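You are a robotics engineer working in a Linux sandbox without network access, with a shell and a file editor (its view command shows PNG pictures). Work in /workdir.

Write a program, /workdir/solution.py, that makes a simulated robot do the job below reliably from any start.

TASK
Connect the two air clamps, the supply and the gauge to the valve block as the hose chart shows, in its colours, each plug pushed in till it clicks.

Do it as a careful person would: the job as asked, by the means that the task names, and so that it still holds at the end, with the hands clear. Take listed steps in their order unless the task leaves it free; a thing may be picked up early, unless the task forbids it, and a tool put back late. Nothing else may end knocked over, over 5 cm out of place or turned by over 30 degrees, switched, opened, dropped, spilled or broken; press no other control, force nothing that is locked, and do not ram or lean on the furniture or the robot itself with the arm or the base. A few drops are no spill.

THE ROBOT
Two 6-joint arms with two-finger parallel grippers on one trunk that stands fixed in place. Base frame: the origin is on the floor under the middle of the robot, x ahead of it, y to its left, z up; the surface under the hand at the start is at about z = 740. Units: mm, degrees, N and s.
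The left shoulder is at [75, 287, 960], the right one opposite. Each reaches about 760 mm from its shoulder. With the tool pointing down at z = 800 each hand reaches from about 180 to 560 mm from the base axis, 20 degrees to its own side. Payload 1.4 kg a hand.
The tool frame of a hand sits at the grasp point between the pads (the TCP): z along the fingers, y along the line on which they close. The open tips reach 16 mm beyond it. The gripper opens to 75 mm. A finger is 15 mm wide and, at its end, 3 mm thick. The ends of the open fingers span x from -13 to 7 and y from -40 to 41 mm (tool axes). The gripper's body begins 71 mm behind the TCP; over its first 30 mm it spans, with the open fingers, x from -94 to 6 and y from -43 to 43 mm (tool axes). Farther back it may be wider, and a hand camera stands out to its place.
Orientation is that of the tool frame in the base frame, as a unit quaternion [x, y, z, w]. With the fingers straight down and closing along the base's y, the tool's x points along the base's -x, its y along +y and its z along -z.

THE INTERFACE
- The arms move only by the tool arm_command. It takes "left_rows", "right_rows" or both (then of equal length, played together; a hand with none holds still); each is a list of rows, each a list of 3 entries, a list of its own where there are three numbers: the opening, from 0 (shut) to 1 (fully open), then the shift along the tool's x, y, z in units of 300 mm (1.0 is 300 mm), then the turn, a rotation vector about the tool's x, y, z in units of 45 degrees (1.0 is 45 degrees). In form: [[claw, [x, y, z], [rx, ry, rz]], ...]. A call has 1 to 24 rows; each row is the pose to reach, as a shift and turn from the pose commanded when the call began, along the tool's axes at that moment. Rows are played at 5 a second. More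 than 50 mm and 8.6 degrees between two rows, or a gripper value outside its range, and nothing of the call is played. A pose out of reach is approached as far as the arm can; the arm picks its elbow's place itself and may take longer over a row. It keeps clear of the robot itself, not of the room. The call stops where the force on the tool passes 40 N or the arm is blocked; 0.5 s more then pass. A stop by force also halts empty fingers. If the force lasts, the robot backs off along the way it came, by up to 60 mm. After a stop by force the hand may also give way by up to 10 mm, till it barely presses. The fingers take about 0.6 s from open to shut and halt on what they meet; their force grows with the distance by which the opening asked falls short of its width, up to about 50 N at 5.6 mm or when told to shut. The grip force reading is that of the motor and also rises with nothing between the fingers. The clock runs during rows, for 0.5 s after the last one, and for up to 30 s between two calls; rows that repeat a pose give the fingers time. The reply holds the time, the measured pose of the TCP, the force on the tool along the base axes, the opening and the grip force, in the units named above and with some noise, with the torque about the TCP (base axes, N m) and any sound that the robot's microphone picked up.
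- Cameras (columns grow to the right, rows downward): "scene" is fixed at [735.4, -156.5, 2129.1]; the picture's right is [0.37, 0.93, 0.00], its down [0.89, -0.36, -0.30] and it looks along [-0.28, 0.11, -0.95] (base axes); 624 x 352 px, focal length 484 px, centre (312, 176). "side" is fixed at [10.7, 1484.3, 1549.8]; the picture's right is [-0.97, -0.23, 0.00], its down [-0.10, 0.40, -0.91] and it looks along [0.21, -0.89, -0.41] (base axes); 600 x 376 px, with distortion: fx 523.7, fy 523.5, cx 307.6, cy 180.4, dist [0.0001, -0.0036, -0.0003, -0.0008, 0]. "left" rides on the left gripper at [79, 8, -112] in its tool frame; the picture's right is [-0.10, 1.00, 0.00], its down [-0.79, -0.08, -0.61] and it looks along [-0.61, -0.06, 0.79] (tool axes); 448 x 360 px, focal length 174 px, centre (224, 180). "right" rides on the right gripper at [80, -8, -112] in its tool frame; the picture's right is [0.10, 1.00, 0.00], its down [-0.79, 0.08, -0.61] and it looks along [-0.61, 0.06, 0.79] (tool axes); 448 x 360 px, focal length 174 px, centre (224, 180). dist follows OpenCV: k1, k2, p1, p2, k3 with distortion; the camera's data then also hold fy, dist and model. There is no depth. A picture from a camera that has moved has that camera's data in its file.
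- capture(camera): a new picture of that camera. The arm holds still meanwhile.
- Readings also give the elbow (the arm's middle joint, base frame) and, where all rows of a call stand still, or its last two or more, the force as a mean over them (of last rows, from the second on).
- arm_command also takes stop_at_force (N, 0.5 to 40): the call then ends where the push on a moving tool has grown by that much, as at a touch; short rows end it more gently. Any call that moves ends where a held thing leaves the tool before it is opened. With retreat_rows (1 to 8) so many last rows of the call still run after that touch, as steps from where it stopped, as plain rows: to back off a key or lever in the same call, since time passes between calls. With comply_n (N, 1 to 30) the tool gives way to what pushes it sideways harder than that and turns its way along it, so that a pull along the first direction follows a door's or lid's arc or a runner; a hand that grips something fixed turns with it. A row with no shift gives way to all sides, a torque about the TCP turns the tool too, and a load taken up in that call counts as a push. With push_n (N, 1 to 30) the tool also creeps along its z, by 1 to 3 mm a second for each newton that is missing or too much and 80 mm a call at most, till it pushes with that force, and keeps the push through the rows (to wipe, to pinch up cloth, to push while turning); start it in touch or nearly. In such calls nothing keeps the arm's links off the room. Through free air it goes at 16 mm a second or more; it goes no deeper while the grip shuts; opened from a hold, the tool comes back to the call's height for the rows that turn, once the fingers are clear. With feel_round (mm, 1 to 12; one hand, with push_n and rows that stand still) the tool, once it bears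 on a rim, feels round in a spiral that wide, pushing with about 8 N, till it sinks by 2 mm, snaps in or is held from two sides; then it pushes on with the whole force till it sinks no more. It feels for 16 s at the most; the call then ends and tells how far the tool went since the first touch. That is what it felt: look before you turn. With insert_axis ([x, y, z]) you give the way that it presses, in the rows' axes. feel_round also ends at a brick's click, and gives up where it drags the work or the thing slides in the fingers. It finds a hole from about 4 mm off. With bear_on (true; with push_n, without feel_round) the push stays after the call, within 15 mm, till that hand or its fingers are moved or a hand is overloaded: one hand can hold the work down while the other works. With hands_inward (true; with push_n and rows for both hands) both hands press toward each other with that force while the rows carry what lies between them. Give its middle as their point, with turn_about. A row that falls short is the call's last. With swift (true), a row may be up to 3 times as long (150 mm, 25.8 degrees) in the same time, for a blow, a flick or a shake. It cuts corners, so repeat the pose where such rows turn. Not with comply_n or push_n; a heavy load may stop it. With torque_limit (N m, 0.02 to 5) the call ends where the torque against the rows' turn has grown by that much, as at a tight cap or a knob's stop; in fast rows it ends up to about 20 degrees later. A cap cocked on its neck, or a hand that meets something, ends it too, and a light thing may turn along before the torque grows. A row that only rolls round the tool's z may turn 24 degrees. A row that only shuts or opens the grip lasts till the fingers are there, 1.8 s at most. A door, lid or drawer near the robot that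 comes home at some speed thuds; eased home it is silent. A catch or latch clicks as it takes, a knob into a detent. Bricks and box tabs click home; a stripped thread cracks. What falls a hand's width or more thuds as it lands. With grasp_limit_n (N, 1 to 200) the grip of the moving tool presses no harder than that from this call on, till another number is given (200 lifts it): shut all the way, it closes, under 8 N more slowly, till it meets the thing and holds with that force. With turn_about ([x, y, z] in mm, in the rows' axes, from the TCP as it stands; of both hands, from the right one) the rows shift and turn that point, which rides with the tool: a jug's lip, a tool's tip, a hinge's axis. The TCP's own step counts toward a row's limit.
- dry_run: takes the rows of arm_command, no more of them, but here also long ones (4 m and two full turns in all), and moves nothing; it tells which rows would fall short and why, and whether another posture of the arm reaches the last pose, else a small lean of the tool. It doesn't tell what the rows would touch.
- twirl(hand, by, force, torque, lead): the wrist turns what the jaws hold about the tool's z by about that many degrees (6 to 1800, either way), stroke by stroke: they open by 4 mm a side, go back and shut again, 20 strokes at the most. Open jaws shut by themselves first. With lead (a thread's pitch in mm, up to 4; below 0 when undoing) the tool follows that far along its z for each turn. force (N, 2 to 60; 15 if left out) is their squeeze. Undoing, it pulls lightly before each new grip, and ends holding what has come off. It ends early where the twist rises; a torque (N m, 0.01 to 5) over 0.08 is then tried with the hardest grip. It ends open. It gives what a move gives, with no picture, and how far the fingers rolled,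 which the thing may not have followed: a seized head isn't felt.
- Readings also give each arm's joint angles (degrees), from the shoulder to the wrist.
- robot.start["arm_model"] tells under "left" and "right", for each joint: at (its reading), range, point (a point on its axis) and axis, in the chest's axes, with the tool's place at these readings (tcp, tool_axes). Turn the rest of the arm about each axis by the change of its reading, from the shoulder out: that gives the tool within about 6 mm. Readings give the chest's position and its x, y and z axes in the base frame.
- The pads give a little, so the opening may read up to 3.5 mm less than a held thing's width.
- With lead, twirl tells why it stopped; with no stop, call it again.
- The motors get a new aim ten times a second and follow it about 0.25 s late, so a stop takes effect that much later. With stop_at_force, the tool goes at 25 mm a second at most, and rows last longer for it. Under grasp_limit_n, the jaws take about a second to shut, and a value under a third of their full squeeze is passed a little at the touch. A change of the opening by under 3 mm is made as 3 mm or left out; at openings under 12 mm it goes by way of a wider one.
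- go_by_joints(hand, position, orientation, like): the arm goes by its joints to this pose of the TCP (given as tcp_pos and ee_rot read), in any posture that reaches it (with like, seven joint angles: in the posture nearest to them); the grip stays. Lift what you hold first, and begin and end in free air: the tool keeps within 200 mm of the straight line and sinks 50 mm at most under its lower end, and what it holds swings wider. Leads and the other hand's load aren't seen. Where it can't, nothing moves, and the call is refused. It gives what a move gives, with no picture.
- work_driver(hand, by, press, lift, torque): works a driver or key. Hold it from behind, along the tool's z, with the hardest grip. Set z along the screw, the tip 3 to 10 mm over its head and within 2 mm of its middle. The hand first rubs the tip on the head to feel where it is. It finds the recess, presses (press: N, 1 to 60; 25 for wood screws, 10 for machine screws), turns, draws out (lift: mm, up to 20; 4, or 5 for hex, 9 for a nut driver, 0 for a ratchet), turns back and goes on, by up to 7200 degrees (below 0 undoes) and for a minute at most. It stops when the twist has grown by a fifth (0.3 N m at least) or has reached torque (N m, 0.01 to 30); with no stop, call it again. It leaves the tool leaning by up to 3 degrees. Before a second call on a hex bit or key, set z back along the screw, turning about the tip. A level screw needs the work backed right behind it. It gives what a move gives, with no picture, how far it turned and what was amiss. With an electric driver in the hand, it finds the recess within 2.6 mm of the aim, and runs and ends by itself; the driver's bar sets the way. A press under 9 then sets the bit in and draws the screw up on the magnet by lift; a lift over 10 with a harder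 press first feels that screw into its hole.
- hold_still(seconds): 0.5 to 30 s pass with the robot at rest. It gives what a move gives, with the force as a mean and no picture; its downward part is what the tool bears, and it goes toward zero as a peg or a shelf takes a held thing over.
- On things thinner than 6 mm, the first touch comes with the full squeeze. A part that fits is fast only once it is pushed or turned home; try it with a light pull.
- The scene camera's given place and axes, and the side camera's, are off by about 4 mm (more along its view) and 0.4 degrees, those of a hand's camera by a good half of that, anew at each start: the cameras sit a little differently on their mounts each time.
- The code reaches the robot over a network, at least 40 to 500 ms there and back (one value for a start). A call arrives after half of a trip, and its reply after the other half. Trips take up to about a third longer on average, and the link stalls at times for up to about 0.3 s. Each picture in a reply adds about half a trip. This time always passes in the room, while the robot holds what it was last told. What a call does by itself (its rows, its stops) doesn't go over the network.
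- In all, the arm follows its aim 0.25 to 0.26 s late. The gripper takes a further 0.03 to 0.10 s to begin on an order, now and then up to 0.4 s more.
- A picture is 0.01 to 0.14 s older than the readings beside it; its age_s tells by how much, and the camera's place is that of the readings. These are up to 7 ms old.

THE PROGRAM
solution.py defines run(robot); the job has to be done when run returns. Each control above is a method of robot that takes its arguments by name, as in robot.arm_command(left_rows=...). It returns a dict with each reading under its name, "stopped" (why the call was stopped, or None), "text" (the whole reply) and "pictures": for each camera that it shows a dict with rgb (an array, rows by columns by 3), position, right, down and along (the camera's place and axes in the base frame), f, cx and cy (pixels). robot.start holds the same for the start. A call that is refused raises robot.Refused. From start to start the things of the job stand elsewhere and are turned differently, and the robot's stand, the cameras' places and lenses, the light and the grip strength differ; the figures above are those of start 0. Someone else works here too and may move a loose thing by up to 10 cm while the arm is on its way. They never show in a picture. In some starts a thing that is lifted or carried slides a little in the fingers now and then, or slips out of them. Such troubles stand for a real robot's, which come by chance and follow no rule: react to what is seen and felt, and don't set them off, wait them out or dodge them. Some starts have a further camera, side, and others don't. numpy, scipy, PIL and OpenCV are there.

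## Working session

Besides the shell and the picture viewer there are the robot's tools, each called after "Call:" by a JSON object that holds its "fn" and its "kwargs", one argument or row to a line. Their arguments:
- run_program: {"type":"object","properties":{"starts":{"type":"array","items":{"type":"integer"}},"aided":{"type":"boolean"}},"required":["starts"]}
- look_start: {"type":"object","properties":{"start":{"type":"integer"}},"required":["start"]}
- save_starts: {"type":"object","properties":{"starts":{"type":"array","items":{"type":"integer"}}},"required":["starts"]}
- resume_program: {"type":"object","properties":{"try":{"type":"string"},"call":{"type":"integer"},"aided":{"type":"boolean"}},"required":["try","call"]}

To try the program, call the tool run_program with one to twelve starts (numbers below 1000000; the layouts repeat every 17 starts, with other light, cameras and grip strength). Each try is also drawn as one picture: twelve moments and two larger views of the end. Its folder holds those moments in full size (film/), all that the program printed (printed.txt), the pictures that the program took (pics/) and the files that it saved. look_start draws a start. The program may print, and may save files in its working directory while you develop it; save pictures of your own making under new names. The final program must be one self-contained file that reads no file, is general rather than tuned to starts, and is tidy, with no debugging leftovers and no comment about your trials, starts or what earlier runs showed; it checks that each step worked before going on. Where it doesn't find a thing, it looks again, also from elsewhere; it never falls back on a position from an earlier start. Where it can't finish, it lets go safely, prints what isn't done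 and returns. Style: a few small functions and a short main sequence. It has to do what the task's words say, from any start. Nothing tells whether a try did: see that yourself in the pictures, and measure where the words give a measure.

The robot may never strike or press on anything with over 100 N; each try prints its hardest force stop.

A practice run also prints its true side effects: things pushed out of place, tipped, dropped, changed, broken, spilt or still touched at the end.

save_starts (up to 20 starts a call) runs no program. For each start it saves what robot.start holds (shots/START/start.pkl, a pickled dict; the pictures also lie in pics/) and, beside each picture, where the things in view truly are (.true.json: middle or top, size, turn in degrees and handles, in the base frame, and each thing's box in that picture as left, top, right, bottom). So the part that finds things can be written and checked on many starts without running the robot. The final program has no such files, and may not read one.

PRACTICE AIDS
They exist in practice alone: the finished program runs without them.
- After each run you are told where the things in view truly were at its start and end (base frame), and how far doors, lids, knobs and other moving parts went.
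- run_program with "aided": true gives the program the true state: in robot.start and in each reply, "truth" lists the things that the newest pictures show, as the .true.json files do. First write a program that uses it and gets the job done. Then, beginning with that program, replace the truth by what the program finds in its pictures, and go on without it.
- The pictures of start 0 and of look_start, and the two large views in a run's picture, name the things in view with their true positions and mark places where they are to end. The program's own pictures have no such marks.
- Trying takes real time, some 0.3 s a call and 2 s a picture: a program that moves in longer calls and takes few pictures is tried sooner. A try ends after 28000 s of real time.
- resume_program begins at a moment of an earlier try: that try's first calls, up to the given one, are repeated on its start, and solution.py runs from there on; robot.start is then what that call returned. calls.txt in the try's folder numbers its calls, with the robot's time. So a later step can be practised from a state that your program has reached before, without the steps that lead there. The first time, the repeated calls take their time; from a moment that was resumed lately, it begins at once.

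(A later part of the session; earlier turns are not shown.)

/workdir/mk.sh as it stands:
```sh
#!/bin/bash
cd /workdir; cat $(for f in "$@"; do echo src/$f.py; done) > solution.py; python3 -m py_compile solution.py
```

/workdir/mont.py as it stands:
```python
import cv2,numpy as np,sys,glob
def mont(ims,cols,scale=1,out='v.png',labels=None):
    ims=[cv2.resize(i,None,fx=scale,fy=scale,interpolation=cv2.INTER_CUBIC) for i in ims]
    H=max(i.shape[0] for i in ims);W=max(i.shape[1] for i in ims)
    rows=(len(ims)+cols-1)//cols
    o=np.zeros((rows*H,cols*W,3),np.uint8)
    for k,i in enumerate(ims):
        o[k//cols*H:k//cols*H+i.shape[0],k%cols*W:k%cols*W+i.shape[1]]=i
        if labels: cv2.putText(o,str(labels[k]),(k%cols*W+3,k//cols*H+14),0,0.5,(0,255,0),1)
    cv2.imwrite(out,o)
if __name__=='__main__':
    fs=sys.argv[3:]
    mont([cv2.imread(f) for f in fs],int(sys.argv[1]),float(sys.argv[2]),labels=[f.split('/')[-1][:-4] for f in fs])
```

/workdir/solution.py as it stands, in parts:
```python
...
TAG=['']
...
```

```bash
cd /workdir; cp -r src src_v0; cat > src/core.py <<'E'
import itertools
from dataclasses import dataclass

import cv2
import numpy as np
from scipy import ndimage as ndi
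from scipy.optimize import least_squares
from scipy.spatial.transform import Rotation as Rot

TABLE_Z, PORT_Z = 740.0, 785.3
PORT_Y = np.array([346, 242, 198, 110, 66, 22, -22, -66, -110, -198, -242, -346.0])
PORT_NAMES = ["SUPPLY OUT", "A HOLD", "A FREE", *(f"valve {k}" for k in range(1, 7)), "B HOLD", "B FREE", "GAUGE IN"]
CHART = [("red", 2, 4), ("blue", 1, 5), ("yellow", 0, 3), ("red", 6, 10), ("blue", 7, 9), ("white", 8, 11)]
NOSE, SLEEVE, SLEEVE_R, FERRULE, FERRULE_R, HOSE_R, HOSE_LENGTH = 28.0, 14.0, 7.5, 24.0, 4.75, 3.0, 375.0
TILT, OPEN_GAP = 30.0, 28.0
UP = np.array([0, 0, 1.0])
norm = np.linalg.norm


def turn(vector):
    return Rot.from_rotvec(vector, degrees=True).as_matrix()


def turn_of(matrix):
    return Rot.from_matrix(matrix).as_rotvec(degrees=True)


def tool_axes(yaw, tilt):
    """Fingers down, leaning forward by tilt, heading yaw."""
    return turn([0, 0, yaw]) @ turn([0, 180 - tilt, 0])


class View:
    """A colour-balanced picture and the pose of its camera."""

    def __init__(self, picture):
        rgb = picture["rgb"].astype(np.float32)
        total = rgb.sum(2) + 1
        grey = (np.ptp(rgb, axis=2) < 0.12 * total) & (total > 90) & (total < 600)
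        self.rgb = rgb / (3 * np.median(rgb[grey] / total[grey, None], axis=0))
        self.place = np.array(picture["position"], float)
        self.axes = np.array([picture["right"], picture["down"], picture["along"]], float).T
        self.f = picture["f"]
        self.centre = np.array([picture["cx"], picture["cy"]]) - 0.5

    def project(self, points):
        local = (np.asarray(points) - self.place) @ self.axes
        return local[..., :2] / np.maximum(local[..., 2:], 1) * self.f + self.centre

    def at_height(self, pixels, z):
        flat = (np.asarray(pixels, float) - self.centre) / self.f
        rays = flat @ self.axes[:, :2].T + self.axes[:, 2]
        return self.place + rays * (z - self.place[2]) / np.minimum(rays[..., 2:], -0.01)


def find_bores(view):
    """Pixel centres of dark spots that are ringed by brass."""
    r, g, b = cv2.GaussianBlur(view.rgb, (0, 0), 0.6).transpose(2, 0, 1)
    brass = np.clip(np.minimum(r - b, 3 * (g - b)) * (r > 0.98 * g) / (r + 15), 0, 0.55)

    def around(image, radius):
        image = cv2.GaussianBlur(image, (0, 0), radius / 6)
        shifts = [np.float32([[1, 0, radius * np.cos(a)], [0, 1, radius * np.sin(a)]])
                  for a in np.arange(12) * np.pi / 6]
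        return np.sort([cv2.warpAffine(image, s, image.shape[::-1]) for s in shifts], axis=0)

    radii = (3, 3.8, 4.8, 6, 7.5, 9.5)
    scores = np.array([around(brass, k)[1] * np.clip(
        1 - cv2.GaussianBlur(r, (0, 0), k / 5) / (around(r, k)[2] + 1), 0, 1) for k in radii])
    best, bores = scores.max(0), []
    for v, u in zip(*np.nonzero((best == ndi.maximum_filter(best, 9)) & (best > 0.07))):
        radius = radii[scores[:, v, u].argmax()]
        k = int(1.2 * radius) + 1
        if min(u, v) < k or u + k >= r.shape[1] or v + k >= r.shape[0]:
            continue
        vs, us = np.mgrid[v - k:v + k + 1, u - k:u + k + 1]
        patch, centre = view.rgb[vs, us, 0], np.array([u, v], float)
        for _ in range(4):
            d = np.hypot(us - centre[0], vs - centre[1]) / radius
            ring, dark = np.median(patch[abs(d - 1) < 0.2]), patch[d < 0.5].min()
            weight = np.clip(0.8 * ring + 0.2 * dark - patch, 0, 0.6 * abs(ring - dark))
            weight = weight * np.clip((0.8 - d) * radius + 0.5, 0, 1) + 1e-6
            centre = np.array([(weight * us).sum(), (weight * vs).sum()]) / weight.sum()
        bores.append(centre)
    return np.array(bores).reshape(-1, 2)


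def match_row(bores):
    """Pairs (port, pixel) if the bores show the row's spacing unmistakably."""
    bores = bores[np.argsort(-bores[:, 0])]
    found = set()
    for picks in itertools.combinations(range(len(bores)), 3):
        if min(np.diff(picks)) < 2 or picks[2] - picks[0] < len(bores) - 4:
            continue
        (u0, v0), _, (u2, v2) = bores[list(picks)]
        us = bores[list(picks), 0]
        for ports in itertools.combinations(range(len(PORT_Y)), 3):
            y = PORT_Y[list(ports)]
            a, b, c = np.linalg.lstsq(np.c_[y, np.ones(3), -us * y], us, rcond=None)[0]
            u = (a * PORT_Y + b) / (c * PORT_Y + 1)
            gaps = norm(np.c_[u, v0 + (u - u0) * (v2 - v0) / (u2 - u0)][:, None] - bores, axis=2)
            if abs(c) < 1.5e-3:
                found.add(tuple((k, gaps[k].argmin()) for k in np.nonzero(gaps.min(1) < 1.2)[0]))
    ranked = sorted(found, key=len, reverse=True)
    if not ranked or len(ranked[0]) < 7:
        return []
    if any(len(k) >= len(ranked[0]) and not set(k) & set(ranked[0]) for k in ranked):
        return []
    return [(port, bores[i]) for port, i in ranked[0]]


class Row:
    """Kalman estimate of the row of ports (x, y, yaw) and of the errors in both arms' readings.

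    An arm's errors are six joint offsets, a shift of the tool, and a slack that changes as it moves.
    """

    ARM_SIGMA = np.array([0.7, 1.2, 1.5, 3, 1.2, 2.5, 5, 4, 5, 1.3, 1.3, 1.3, 0.3, 0.6, 0.3])

    def __init__(self):
        self.state = np.r_[500.0, np.zeros(32)]
        self.cov = np.diag(np.r_[200, 200, 6, self.ARM_SIGMA, self.ARM_SIGMA] ** 2)
        self.filled = set()

    @property
    def yaw(self):
        return self.state[2]

    @property
    def axes(self):
        return turn(self.yaw * UP)

    def point(self, local):
        """From the row's frame (origin under its middle, x into the ports) to the base frame."""
        return np.asarray(local) @ self.axes.T + np.r_[self.state[:2], 0]

    def local(self, point):
        return (point - np.r_[self.state[:2], 0]) @ self.axes

    def ports(self, state=None):
        x, y, yaw = (self.state if state is None else state)[:3]
        return np.array([x, y, PORT_Z]) + np.outer(PORT_Y, turn(yaw * UP)[:, 1])

    def forget_slack(self, own, travel):
        keep, slack = np.exp(-travel / 150), np.arange(own.stop - 6, own.stop)
        self.state[slack] *= keep
        self.cov[slack] *= keep
        self.cov[:, slack] *= keep
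        self.cov[slack, slack] += (1 - keep ** 2) * self.ARM_SIGMA[-6:] ** 2

    def update(self, predict, pairs):
        """Takes in the pairs (port, pixel) that agree with predict(state) and returns their ports."""
        whiten = np.linalg.inv(np.linalg.cholesky(self.cov))
        while pairs:
            ports, pixels = [k for k, _ in pairs], np.array([pixel for _, pixel in pairs])
            fit = least_squares(lambda x: np.r_[whiten @ (x - self.state), (predict(x)[ports] - pixels).ravel() / 0.25],
                                self.state, method="lm")
            miss = norm(fit.fun[len(fit.x):].reshape(-1, 2), axis=1)
            if miss.max() < 2.5 and norm(fit.fun[:len(fit.x)]) < 6:
                self.state, self.cov = fit.x, np.linalg.inv(fit.jac.T @ fit.jac)
                return ports
            del pairs[miss.argmax()]
        return []


class Arm:
    STIFFNESS = np.array([80, 80, 80, 10, 10, 10.0])
    PLAY = np.array([0.35, 1.1, -0.95, 0.85, 0.75, 0.6])

    def __init__(self, robot, side, row):
        self.robot, self.side, self.row, self.reply = robot, side, row, robot.start
        self.sign, self.own = (1, slice(3, 18)) if side == "left" else (-1, slice(18, 33))
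        model = robot.start["arm_model"][side]
        self.used = np.any(model["axis"], axis=1)
        self.joints = [np.array(model[key])[self.used] for key in ("axis", "point", "at")]
        self.limits = np.array(model["range"])[self.used].T + [[4], [-4]]
        self.tool = np.array(model["tcp"]), np.array(model["tool_axes"]).T
        self.aim = self.looked = self.reading()
        self.gap, self.oriented = OPEN_GAP, False

    def get(self, name):
        return np.array(self.reply[f"{self.side}_{name}"])

    def reading(self):
        return self.get("tcp_pos"), Rot.from_quat(self.get("ee_rot")).as_matrix()

    def angles(self):
        return self.get("joint angles")[self.used]

    def chain(self, angles):
        """Tool place, tool axes and Jacobian (per degree) at these joint angles."""
        R, t, lines = np.eye(3), np.array(self.reply["chest position"]), []
        for axis, point, at, angle in zip(*self.joints, angles):
            axis, point = R @ axis, R @ point + t
            step = turn(axis * (angle - at))
            R, t = step @ R, step @ (t - point) + point
            lines.append((axis, point))
        tcp = R @ self.tool[0] + t
        return tcp, R @ self.tool[1], np.array([np.r_[np.radians(np.cross(a, tcp - p)), a] for a, p in lines]).T

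    def reaches(self, p, R):
        angles = self.angles()
        for _ in range(25):
            q, S, J = self.chain(angles)
            miss = np.r_[p - q, turn_of(R @ S.T)]
            if norm(miss) < 1:
                return True
            step = np.linalg.solve(J.T @ J + 0.01 * np.eye(6), J.T @ miss)
            angles = np.clip(angles + step * min(1, 20 / abs(step).max()), *self.limits)
        return False

    def pressing(self, p, R, force):
        """The aim at which the soft joints bear with a force while the tool stays at p, R."""
        tcp, R0, J = self.chain(self.angles())
        torque = np.degrees(J[:3].T @ force) / 1000
        bent, R1, _ = self.chain(self.angles() + np.degrees(torque / self.STIFFNESS))
        return p + bent - tcp, R1 @ R0.T @ R

    def error_basis(self):
        return np.c_[self.chain(self.angles())[2], np.r_[self.reading()[1], np.zeros((3, 3))], np.eye(6)]

    def error(self):
        return self.error_basis() @ self.row.state[self.own]

    def pose(self):
        """Where the tool truly is."""
        (p, R), e = self.reading(), self.error()
        return p + e[:3], turn(e[3:]) @ R

    def look(self):
        """Takes a picture, refines the estimate by the bores in it and corrects its pose."""
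        return self.register(self.robot.capture(camera=self.side)["pictures"][self.side])

    def register(self, picture):
        view, row, (tcp, R) = View(picture), self.row, self.reading()
        basis, place, axes = self.error_basis(), view.place, view.axes
        row.forget_slack(self.own, 2 + norm(tcp - self.looked[0]) + 3 * norm(turn_of(R @ self.looked[1].T)))
        self.looked = tcp, R

        def predict(state):
            e = basis @ state[self.own]
            view.place, view.axes = tcp + e[:3] + turn(e[3:]) @ (place - tcp), turn(e[3:]) @ axes
            return view.project(row.ports(state))

        bores, pairs = find_bores(view), []
        if not self.oriented:
            pairs = match_row(bores)
        elif len(bores):
            gaps = norm(predict(row.state)[:, None] - bores, axis=2)
            depth = (row.ports() - view.place) @ view.axes[:, 2]
            pairs = [(k, bores[gaps[k].argmin()]) for k in range(len(gaps))
                     if k not in row.filled and depth[k] > 50 and gaps[k].min() * depth[k] / view.f < 14]
        view.ports = row.update(predict, pairs)
        self.oriented |= len(view.ports) > 5
        predict(row.state)
        view.tool, view.gap = self.pose(), self.get("finger_gap")
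        return view

    def play(self, poses):
        """Plays poses given as the readings would have them, in as many rows and calls as it takes."""
        steps, (p0, R0) = [], self.aim
        for p, R in poses:
            twist = turn_of(R @ R0.T)
            n = int(1 + max(norm(p - p0) / 42, norm(twist) / 8))
            steps += [(p0 + (p - p0) * k / n, turn(twist * k / n) @ R0) for k in range(1, n + 1)]
            p0, R0 = p, R
        for part in np.array_split(np.arange(len(steps)), (len(steps) + 23) // 24):
            p, R = self.aim
            rows = [[self.gap / 75, list(R.T @ (q - p) / 300), list(turn_of(R.T @ S) / 45)]
                    for q, S in steps[part[0]:part[-1] + 1]]
            self.reply = self.robot.arm_command(**{f"{self.side}_rows": rows})
            self.aim = self.reading() if self.reply["stopped"] else steps[part[-1]]
            if self.reply["stopped"]:
                return False
        return True

    def as_read(self, p, R):
        e = self.error()
        return p - e[:3], turn(-e[3:]) @ R

    def move(self, *poses):
        """Goes through these true poses and comes to rest."""
        return self.play([self.as_read(*pose) for pose in poses + poses[-1:]])

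    def wobble(self, p, R):
        """A dying wobble about a pose, which leaves no joint held off it by friction."""
        swing = self.chain(self.angles())[2] @ self.PLAY * 1.8
        return [(p + swing[:3] * s, turn(swing[3:] * s) @ R) for s in (-1.0) ** np.arange(11) * np.linspace(1, 0, 11)]

    def settle(self, p, R, tolerance, tries=3):
        for _ in range(tries):
            self.play(self.wobble(*self.as_read(p, R)))
            self.aim = self.reading()
            if norm(self.pose()[0] - p) < tolerance:
                return True
        return False

    def grip(self, gap):
        self.gap = gap
        self.play([self.aim] * 2)
        return self.get("finger_gap")
E
cat > src/dbg.py <<'E'

import pickle as _pk, time as _tm
np.set_printoptions(suppress=True,precision=1,linewidth=170,floatmode='fixed',sign=' ')
LOG=[];TAG=[''];TRUTH=[None]
def _look(self):
    r=self.robot.capture(camera=self.side);picture=r['pictures'][self.side];TRUTH[0]=r.get('truth')
    v=self.register(picture);CALLS[0]+=1
    LOG.append(dict(pic=picture,side=self.side,place=v.place,axes=v.axes,tool=v.tool,gap=v.gap,seen=v.ports,reply={k:x for k,x in self.reply.items() if k not in('pictures','text','truth','arm_model')},state=self.row.state.copy(),cov=self.row.cov.copy(),filled=set(self.row.filled),tag=TAG[0],truth=TRUTH[0],call=CALLS[0]))
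    v.n=len(LOG)-1
    return v
CALLS=[0]
Arm.look=_look
def dump(): _pk.dump(LOG,open('log.pkl','wb'))
def show(a,t='',p=None,R=None):
    q,S=a.pose()
    if p is None: print(t,a.reply['clock'],a.row.local(q),turn_of(S@tool_axes(0,TILT).T),a.get('wrist_force'),a.get('finger_gap'),a.reply['stopped'] or '')
    else: print(t,a.reply['clock'],q-p,turn_of(S@R.T),a.get('wrist_force'),a.get('finger_gap'),a.reply['stopped'] or '')
def extra(a):
    x=[l for l in a.reply['text'].split('\n') if not l.startswith(('left','right','clock','chest','stop'))]
    if x: print('   ',x,[k for k in a.reply if not k.startswith(('left','right','clock','chest','stop','text','pict'))])
E
cat > src/e4.py <<'E'
def run(robot):
    row=Row();arms=[Arm(robot,s,row) for s in ('left','right')]
    park=lambda a:a.move((np.array([230,a.sign*400,980.]),tool_axes(0,0)))
    park(arms[1])
    for a in arms:
        s=a.sign
        TAG[0]='first'
        for y,yaw in ((60,0),(160,0),(-20,0)):
            a.move((np.array([330,s*y,900.]),tool_axes(yaw,40)));v=a.look()
            if a.oriented: break
        print(a.side,y,len(v.ports),row.state[:3])
        TAG[0]='cal'
        for p,yaw,t in (((-80,70,830),0,35),((-110,330,850),-25,30),((-90,180,820),25,25)):
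            a.move((row.point(np.array(p)*[1,s,1]),tool_axes(row.yaw+s*yaw,t)));v=a.look();print(len(v.ports),row.state[a.own])
        TAG[0]='survey'
        for p in ((-90,320,860),(-90,110,860),(-200,150,950)):
            a.move((row.point(np.array(p)*[1,s,1]),tool_axes(row.yaw,0)));v=a.look()
        park(a)
    print(row.state[:3])
    dump()
E
./mk.sh core dbg e4
```

```text
(no output)
```

Call:
{"fn": "run_program", "kwargs": {
  "starts": [0,1,3,6],
  "aided": true
}}

```text
start 0: the program ran to its end; ended at 41 s after 31 calls; force stops 0; side effects: none; picture: runs/025_start0/film.png
truly, at the start (base frame, mm): yellow clamp hose middle [273.0, 256.0, 746.0]; yellow hose plug middle [349.0, 355.0, 747.0], turned -57.0 degrees; yellow hose plug middle [382.0, 288.0, 748.0], turned -49.0 degrees; blue clamp hose middle [298.0, 161.0, 746.0]; blue hose plug middle [411.0, 202.0, 747.0], turned -94.0 degrees; blue hose plug middle [410.0, 111.0, 747.0], turned -92.0 degrees; red clamp hose middle [260.0, 15.0, 744.0]; red hose plug middle [369.0, 70.0, 747.0], turned -86.0 degrees; red hose plug middle [376.0, -23.0, 747.0], turned -86.0 degrees; red clamp hose middle [337.0, -84.0, 744.0]; red hose plug middle [452.0, -49.0, 747.0], turned -97.0 degrees; red hose plug middle [447.0, -144.0, 747.0], turned -97.0 degrees; blue clamp hose middle [269.0, -164.0, 746.0]; blue hose plug middle [339.0, -40.0, 755.0], turned -50.0 degrees; blue hose plug middle [399.0, -206.0, 747.0], turned -83.0 degrees; white clamp hose middle [314.0, -301.0, 744.0]
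truly, at the end (base frame, mm): yellow clamp hose middle [273.0, 256.0, 746.0]; yellow hose plug middle [349.0, 355.0, 747.0], turned -57.0 degrees; yellow hose plug middle [382.0, 288.0, 748.0], turned -49.0 degrees; blue clamp hose middle [298.0, 161.0, 746.0]; blue hose plug middle [411.0, 202.0, 747.0], turned -94.0 degrees; blue hose plug middle [410.0, 111.0, 747.0], turned -92.0 degrees; red clamp hose middle [260.0, 15.0, 744.0]; red hose plug middle [369.0, 70.0, 747.0], turned -86.0 degrees; red hose plug middle [376.0, -23.0, 747.0], turned -86.0 degrees; red clamp hose middle [337.0, -84.0, 744.0]; red hose plug middle [452.0, -49.0, 747.0], turned -97.0 degrees; red hose plug middle [447.0, -144.0, 747.0], turned -97.0 degrees; blue clamp hose middle [269.0, -164.0, 746.0]; blue hose plug middle [339.0, -40.0, 755.0], turned -50.0 degrees; blue hose plug middle [399.0, -206.0, 747.0], turned -83.0 degrees; white clamp hose middle [314.0, -301.0, 744.0]
left 60 11 [472.3 -46.5  -0.3]
11 [-0.0 -0.0  0.0  4.4  0.7 -1.8 -0.5  0.1 -0.7  0.2 -0.3 -0.1  0.0 -0.0 -0.1]
5 [ 0.0  0.6 -0.6  4.0  1.1 -1.8  0.5  2.5 -1.9  0.7 -0.1  0.8  0.1 -0.4  0.3]
5 [ 0.1  0.7 -0.6  4.1  1.1 -1.5  0.4 -0.8 -2.8  0.8 -0.0  0.3 -0.2 -0.2 -0.1]
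right 60 12 [475.7 -44.1   1.1]
9 [ 1.0 -0.5 -0.1 -0.2  0.3 -1.5  3.9  2.4 -7.0 -0.6 -0.0 -0.1 -0.1  0.1 -0.1]
2 [ 1.3 -0.1 -0.4 -0.4  0.7 -1.0  5.3 -0.5 -8.6  0.5 -0.3 -0.5 -0.0  0.1 -0.2]
6 [ 1.4  0.0 -0.4 -0.6  0.6 -1.2  3.4 -1.4 -7.4 -0.3 -0.7  0.0 -0.0  0.0  0.3]
[480.3 -40.6   1.5]

start 1: the program ran to its end; ended at 42 s after 31 calls; force stops 0; side effects: none; picture: runs/025_start1/film.png
truly, at the start (base frame, mm): yellow clamp hose middle [247.0, 288.0, 744.0]; yellow hose plug middle [354.0, 349.0, 747.0], turned -83.0 degrees; yellow hose plug middle [365.0, 254.0, 747.0], turned -83.0 degrees; blue clamp hose middle [327.0, 181.0, 744.0]; blue hose plug middle [442.0, 223.0, 747.0], turned -93.0 degrees; blue hose plug middle [437.0, 127.0, 747.0], turned -93.0 degrees; red clamp hose middle [262.0, 101.0, 746.0]; red hose plug middle [369.0, 163.0, 748.0], turned -81.0 degrees; red hose plug middle [379.0, 66.0, 747.0], turned -84.0 degrees; red clamp hose middle [249.0, 36.0, 746.0]; red hose plug middle [352.0, 102.0, 747.0], turned -79.0 degrees; red hose plug middle [368.0, 9.0, 747.0], turned -81.0 degrees; blue clamp hose middle [313.0, -124.0, 746.0]; blue hose plug middle [429.0, -99.0, 747.0], turned -102.0 degrees; blue hose plug middle [421.0, -179.0, 747.0], turned -95.0 degrees; white clamp hose middle [305.0, -174.0, 744.0]
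truly, at the end (base frame, mm): yellow clamp hose middle [247.0, 288.0, 744.0]; yellow hose plug middle [354.0, 349.0, 747.0], turned -83.0 degrees; yellow hose plug middle [365.0, 254.0, 747.0], turned -83.0 degrees; blue clamp hose middle [327.0, 181.0, 744.0]; blue hose plug middle [442.0, 223.0, 747.0], turned -93.0 degrees; blue hose plug middle [437.0, 127.0, 747.0], turned -93.0 degrees; red clamp hose middle [262.0, 101.0, 746.0]; red hose plug middle [369.0, 163.0, 748.0], turned -81.0 degrees; red hose plug middle [379.0, 66.0, 747.0], turned -84.0 degrees; red clamp hose middle [249.0, 36.0, 746.0]; red hose plug middle [352.0, 102.0, 747.0], turned -79.0 degrees; red hose plug middle [368.0, 9.0, 747.0], turned -81.0 degrees; blue clamp hose middle [313.0, -124.0, 746.0]; blue hose plug middle [429.0, -99.0, 747.0], turned -102.0 degrees; blue hose plug middle [421.0, -179.0, 747.0], turned -95.0 degrees; white clamp hose middle [305.0, -174.0, 744.0]
left 60 10 [472.2  44.3  -0.2]
10 [ 0.0  0.1  0.6  4.1 -0.1  0.3  0.3 -0.2 -0.1  0.1 -0.2  0.1  0.0 -0.0 -0.0]
3 [ 0.0  0.3  0.2  4.0 -0.3 -0.3  2.2  0.8 -1.0  0.2  0.1  0.6  0.1 -0.3  0.1]
5 [ 0.0  0.3  0.2  4.0 -0.3 -0.3  1.0  1.1  0.1 -0.0  0.3  0.2 -0.0 -0.1  0.2]
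right 60 9 [ 468.7   48.9    0.3]
11 [ 0.7  0.0  0.3  1.6  0.5 -1.6  2.4 -0.8 -4.0 -0.5  0.1 -0.2  0.0  0.0  0.1]
1 [ 0.6  0.2  0.1  1.4  0.6 -1.8  3.8 -1.2 -4.3  0.0 -0.1  0.0 -0.0 -0.0 -0.0]
4 [ 0.7  0.3  0.1  1.2  0.5 -1.9  0.4 -0.9 -3.1  0.1 -1.2  0.1  0.0 -0.1 -0.1]
[ 473.1   54.2    1.0]

start 3: the program ran to its end; ended at 41 s after 31 calls; force stops 0; side effects: none; picture: runs/025_start3/film.png
truly, at the start (base frame, mm): yellow clamp hose middle [270.0, 419.0, 744.0]; yellow hose plug middle [388.0, 452.0, 747.0], turned -97.0 degrees; yellow hose plug middle [376.0, 357.0, 747.0], turned -97.0 degrees; blue clamp hose middle [324.0, 279.0, 744.0]; blue hose plug middle [445.0, 298.0, 747.0], turned -104.0 degrees; blue hose plug middle [422.0, 205.0, 747.0], turned -104.0 degrees; red clamp hose middle [293.0, 104.0, 746.0]; red hose plug middle [396.0, 152.0, 747.0], turned -89.0 degrees; red hose plug middle [412.0, 95.0, 747.0], turned -74.0 degrees; red clamp hose middle [300.0, 84.0, 744.0]; red hose plug middle [427.0, 114.0, 747.0], turned -98.0 degrees; red hose plug middle [393.0, 7.0, 747.0], turned -103.0 degrees; blue clamp hose middle [243.0, -197.0, 745.0]; blue hose plug middle [315.0, -92.0, 747.0], turned -55.0 degrees; blue hose plug middle [362.0, -183.0, 748.0], turned -60.0 degrees; white clamp hose middle [248.0, -202.0, 746.0]
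truly, at the end (base frame, mm): yellow clamp hose middle [270.0, 419.0, 744.0]; yellow hose plug middle [388.0, 452.0, 747.0], turned -97.0 degrees; yellow hose plug middle [376.0, 357.0, 747.0], turned -97.0 degrees; blue clamp hose middle [324.0, 279.0, 744.0]; blue hose plug middle [445.0, 298.0, 747.0], turned -104.0 degrees; blue hose plug middle [422.0, 205.0, 747.0], turned -104.0 degrees; red clamp hose middle [293.0, 104.0, 746.0]; red hose plug middle [396.0, 152.0, 747.0], turned -89.0 degrees; red hose plug middle [412.0, 95.0, 747.0], turned -74.0 degrees; red clamp hose middle [300.0, 84.0, 744.0]; red hose plug middle [427.0, 114.0, 747.0], turned -98.0 degrees; red hose plug middle [393.0, 7.0, 747.0], turned -103.0 degrees; blue clamp hose middle [243.0, -197.0, 745.0]; blue hose plug middle [315.0, -92.0, 747.0], turned -55.0 degrees; blue hose plug middle [362.0, -183.0, 748.0], turned -60.0 degrees; white clamp hose middle [248.0, -202.0, 746.0]
left 60 12 [ 470.9   61.1    1.1]
9 [ 0.0  0.0  0.0  3.6  1.5 -4.8 -0.8 -1.4 -1.3  0.4  0.0  0.5  0.3 -0.0  0.3]
4 [ 0.1  0.4 -0.1  2.7  2.4 -4.6  1.8  1.0 -1.4  0.8  0.1  0.2  0.3 -0.2  0.3]
5 [ 0.1  0.4 -0.2  2.7  2.3 -4.7  1.3  1.2 -0.9  0.0  0.1  0.1 -0.0 -0.0  0.0]
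right 60 11 [ 477.0   58.6    0.8]
11 [ 0.4  0.2  0.1  2.0  0.7  2.2  1.0  2.0 -0.3 -0.2  0.6 -0.0 -0.1  0.0 -0.1]
4 [ 0.5  0.6 -0.4  2.4  0.9  2.7  1.9 -0.3 -1.3  0.5 -0.1 -0.0  0.0 -0.1 -0.3]
5 [ 0.5  0.5 -0.4  2.4  0.9  2.7  2.2  0.4 -2.0  0.5 -0.1  0.6  0.0 -0.3  0.1]
[473.7  54.4  -0.1]

start 6: the program ran to its end; ended at 43 s after 31 calls; force stops 0; side effects: none; picture: runs/025_start6/film.png
truly, at the start (base frame, mm): yellow clamp hose middle [396.0, 488.0, 744.0]; yellow hose plug middle [510.0, 534.0, 747.0], turned -91.0 degrees; yellow hose plug middle [508.0, 438.0, 747.0], turned -91.0 degrees; blue clamp hose middle [375.0, 332.0, 744.0]; blue hose plug middle [491.0, 372.0, 747.0], turned -94.0 degrees; blue hose plug middle [484.0, 276.0, 747.0], turned -94.0 degrees; red clamp hose middle [360.0, 79.0, 744.0]; red hose plug middle [456.0, 153.0, 747.0], turned -78.0 degrees; red hose plug middle [485.0, 43.0, 747.0], turned -86.0 degrees; red clamp hose middle [352.0, 64.0, 746.0]; red hose plug middle [471.0, 63.0, 747.0], turned -113.0 degrees; red hose plug middle [449.0, -1.0, 747.0], turned -100.0 degrees; blue clamp hose middle [366.0, -103.0, 746.0]; blue hose plug middle [474.0, -47.0, 747.0], turned -83.0 degrees; blue hose plug middle [480.0, -120.0, 748.0], turned -75.0 degrees; white clamp hose middle [356.0, -178.0, 746.0]
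truly, at the end (base frame, mm): yellow clamp hose middle [396.0, 488.0, 744.0]; yellow hose plug middle [510.0, 534.0, 747.0], turned -91.0 degrees; yellow hose plug middle [508.0, 438.0, 747.0], turned -91.0 degrees; blue clamp hose middle [375.0, 332.0, 744.0]; blue hose plug middle [491.0, 372.0, 747.0], turned -94.0 degrees; blue hose plug middle [484.0, 276.0, 747.0], turned -94.0 degrees; red clamp hose middle [360.0, 79.0, 744.0]; red hose plug middle [456.0, 153.0, 747.0], turned -78.0 degrees; red hose plug middle [485.0, 43.0, 747.0], turned -86.0 degrees; red clamp hose middle [352.0, 64.0, 746.0]; red hose plug middle [471.0, 63.0, 747.0], turned -113.0 degrees; red hose plug middle [449.0, -1.0, 747.0], turned -100.0 degrees; blue clamp hose middle [366.0, -103.0, 746.0]; blue hose plug middle [474.0, -47.0, 747.0], turned -83.0 degrees; blue hose plug middle [480.0, -120.0, 748.0], turned -75.0 degrees; white clamp hose middle [356.0, -178.0, 746.0]
left 60 12 [538.1  92.1  -0.7]
11 [ 0.0 -0.3  0.2  0.9 -0.9  2.1 -0.1  0.0 -0.6  0.0 -0.1  0.2 -0.1 -0.0  0.1]
4 [ 0.0 -0.0 -0.3  1.2 -1.0  2.1  2.8  0.6 -2.6  0.2  0.4  0.4 -0.0 -0.2  0.2]
5 [ 0.0  0.1 -0.4  1.1 -1.0  2.2  0.8 -0.4 -2.1  0.3  0.5  0.2 -0.1 -0.1  0.1]
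right 60 11 [531.8  93.5  -0.3]
10 [ 0.6  0.2 -0.3 -0.6  0.5 -4.8  1.5 -2.1 -4.0 -0.1  0.0 -0.5  0.0  0.1  0.2]
3 [ 0.4  0.3 -0.2 -0.9  0.4 -5.0  2.1 -1.1 -5.1 -0.3 -0.1  0.6  0.0 -0.2  0.0]
5 [ 0.5  0.4 -0.2 -1.1  0.4 -5.1 -0.2 -1.0 -4.4 -0.0 -0.6 -0.3 -0.0  0.1 -0.1]
[ 535.3   99.8    0.3]
```

```bash
cd /workdir; cat > lib.py <<'E'
import pickle,sys,glob,numpy as np,cv2
from mont import mont
def load(*parts):
    g={}
    exec('\n'.join(open(f'/workdir/src/{p}.py').read() for p in parts),g);return g
def logs(run):
    return pickle.load(open(sorted(glob.glob(f'/workdir/runs/{run}*/log.pkl'))[0],'rb'))
np.set_printoptions(suppress=True,precision=1,linewidth=170)
def vw(g,l):
    v=g['View'](l['pic']);v.place,v.axes,v.tool,v.gap,v.ports=l['place'],l['axes'],l['tool'],l['gap'],l['seen'];return v
def rowof(g,l):
    r=g['Row']();r.state=l['state'].copy();r.cov=l['cov'].copy();r.filled=set(l['filled']);return r
def bgr(l,Z=1,gamma=.8):
    im=(255*(l['pic']['rgb'][...,::-1]/255.)**gamma).astype(np.uint8)
    return cv2.resize(im,None,fx=Z,fy=Z,interpolation=cv2.INTER_CUBIC)
def up(im): return np.ascontiguousarray(im[::-1,::-1])
def dots(im,v,P,Z,col=(0,255,0),r=1):
    for q in (v.project(np.reshape(P,(-1,3)))+.5)*Z: cv2.circle(im,tuple(np.clip(q,-9999,9999).round().astype(int).tolist()),r,col,-1)
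def crop(im,v,c,Z,half=(30,30)):
    u=((v.project(c)+.5)*Z).round().astype(int)
    return cv2.getRectSubPix(im,(int(2*half[0]*Z),int(2*half[1]*Z)),(float(u[0]),float(u[1])))
E
python3 - <<'E'
from lib import *
ims=[]
for r in ('025_start3','025_start6'):
    L=logs(r);ims+=[up(bgr(l)) for l in L if l['tag']=='survey']
mont(ims,3,1.3)
E
```

```text
(no output)
```

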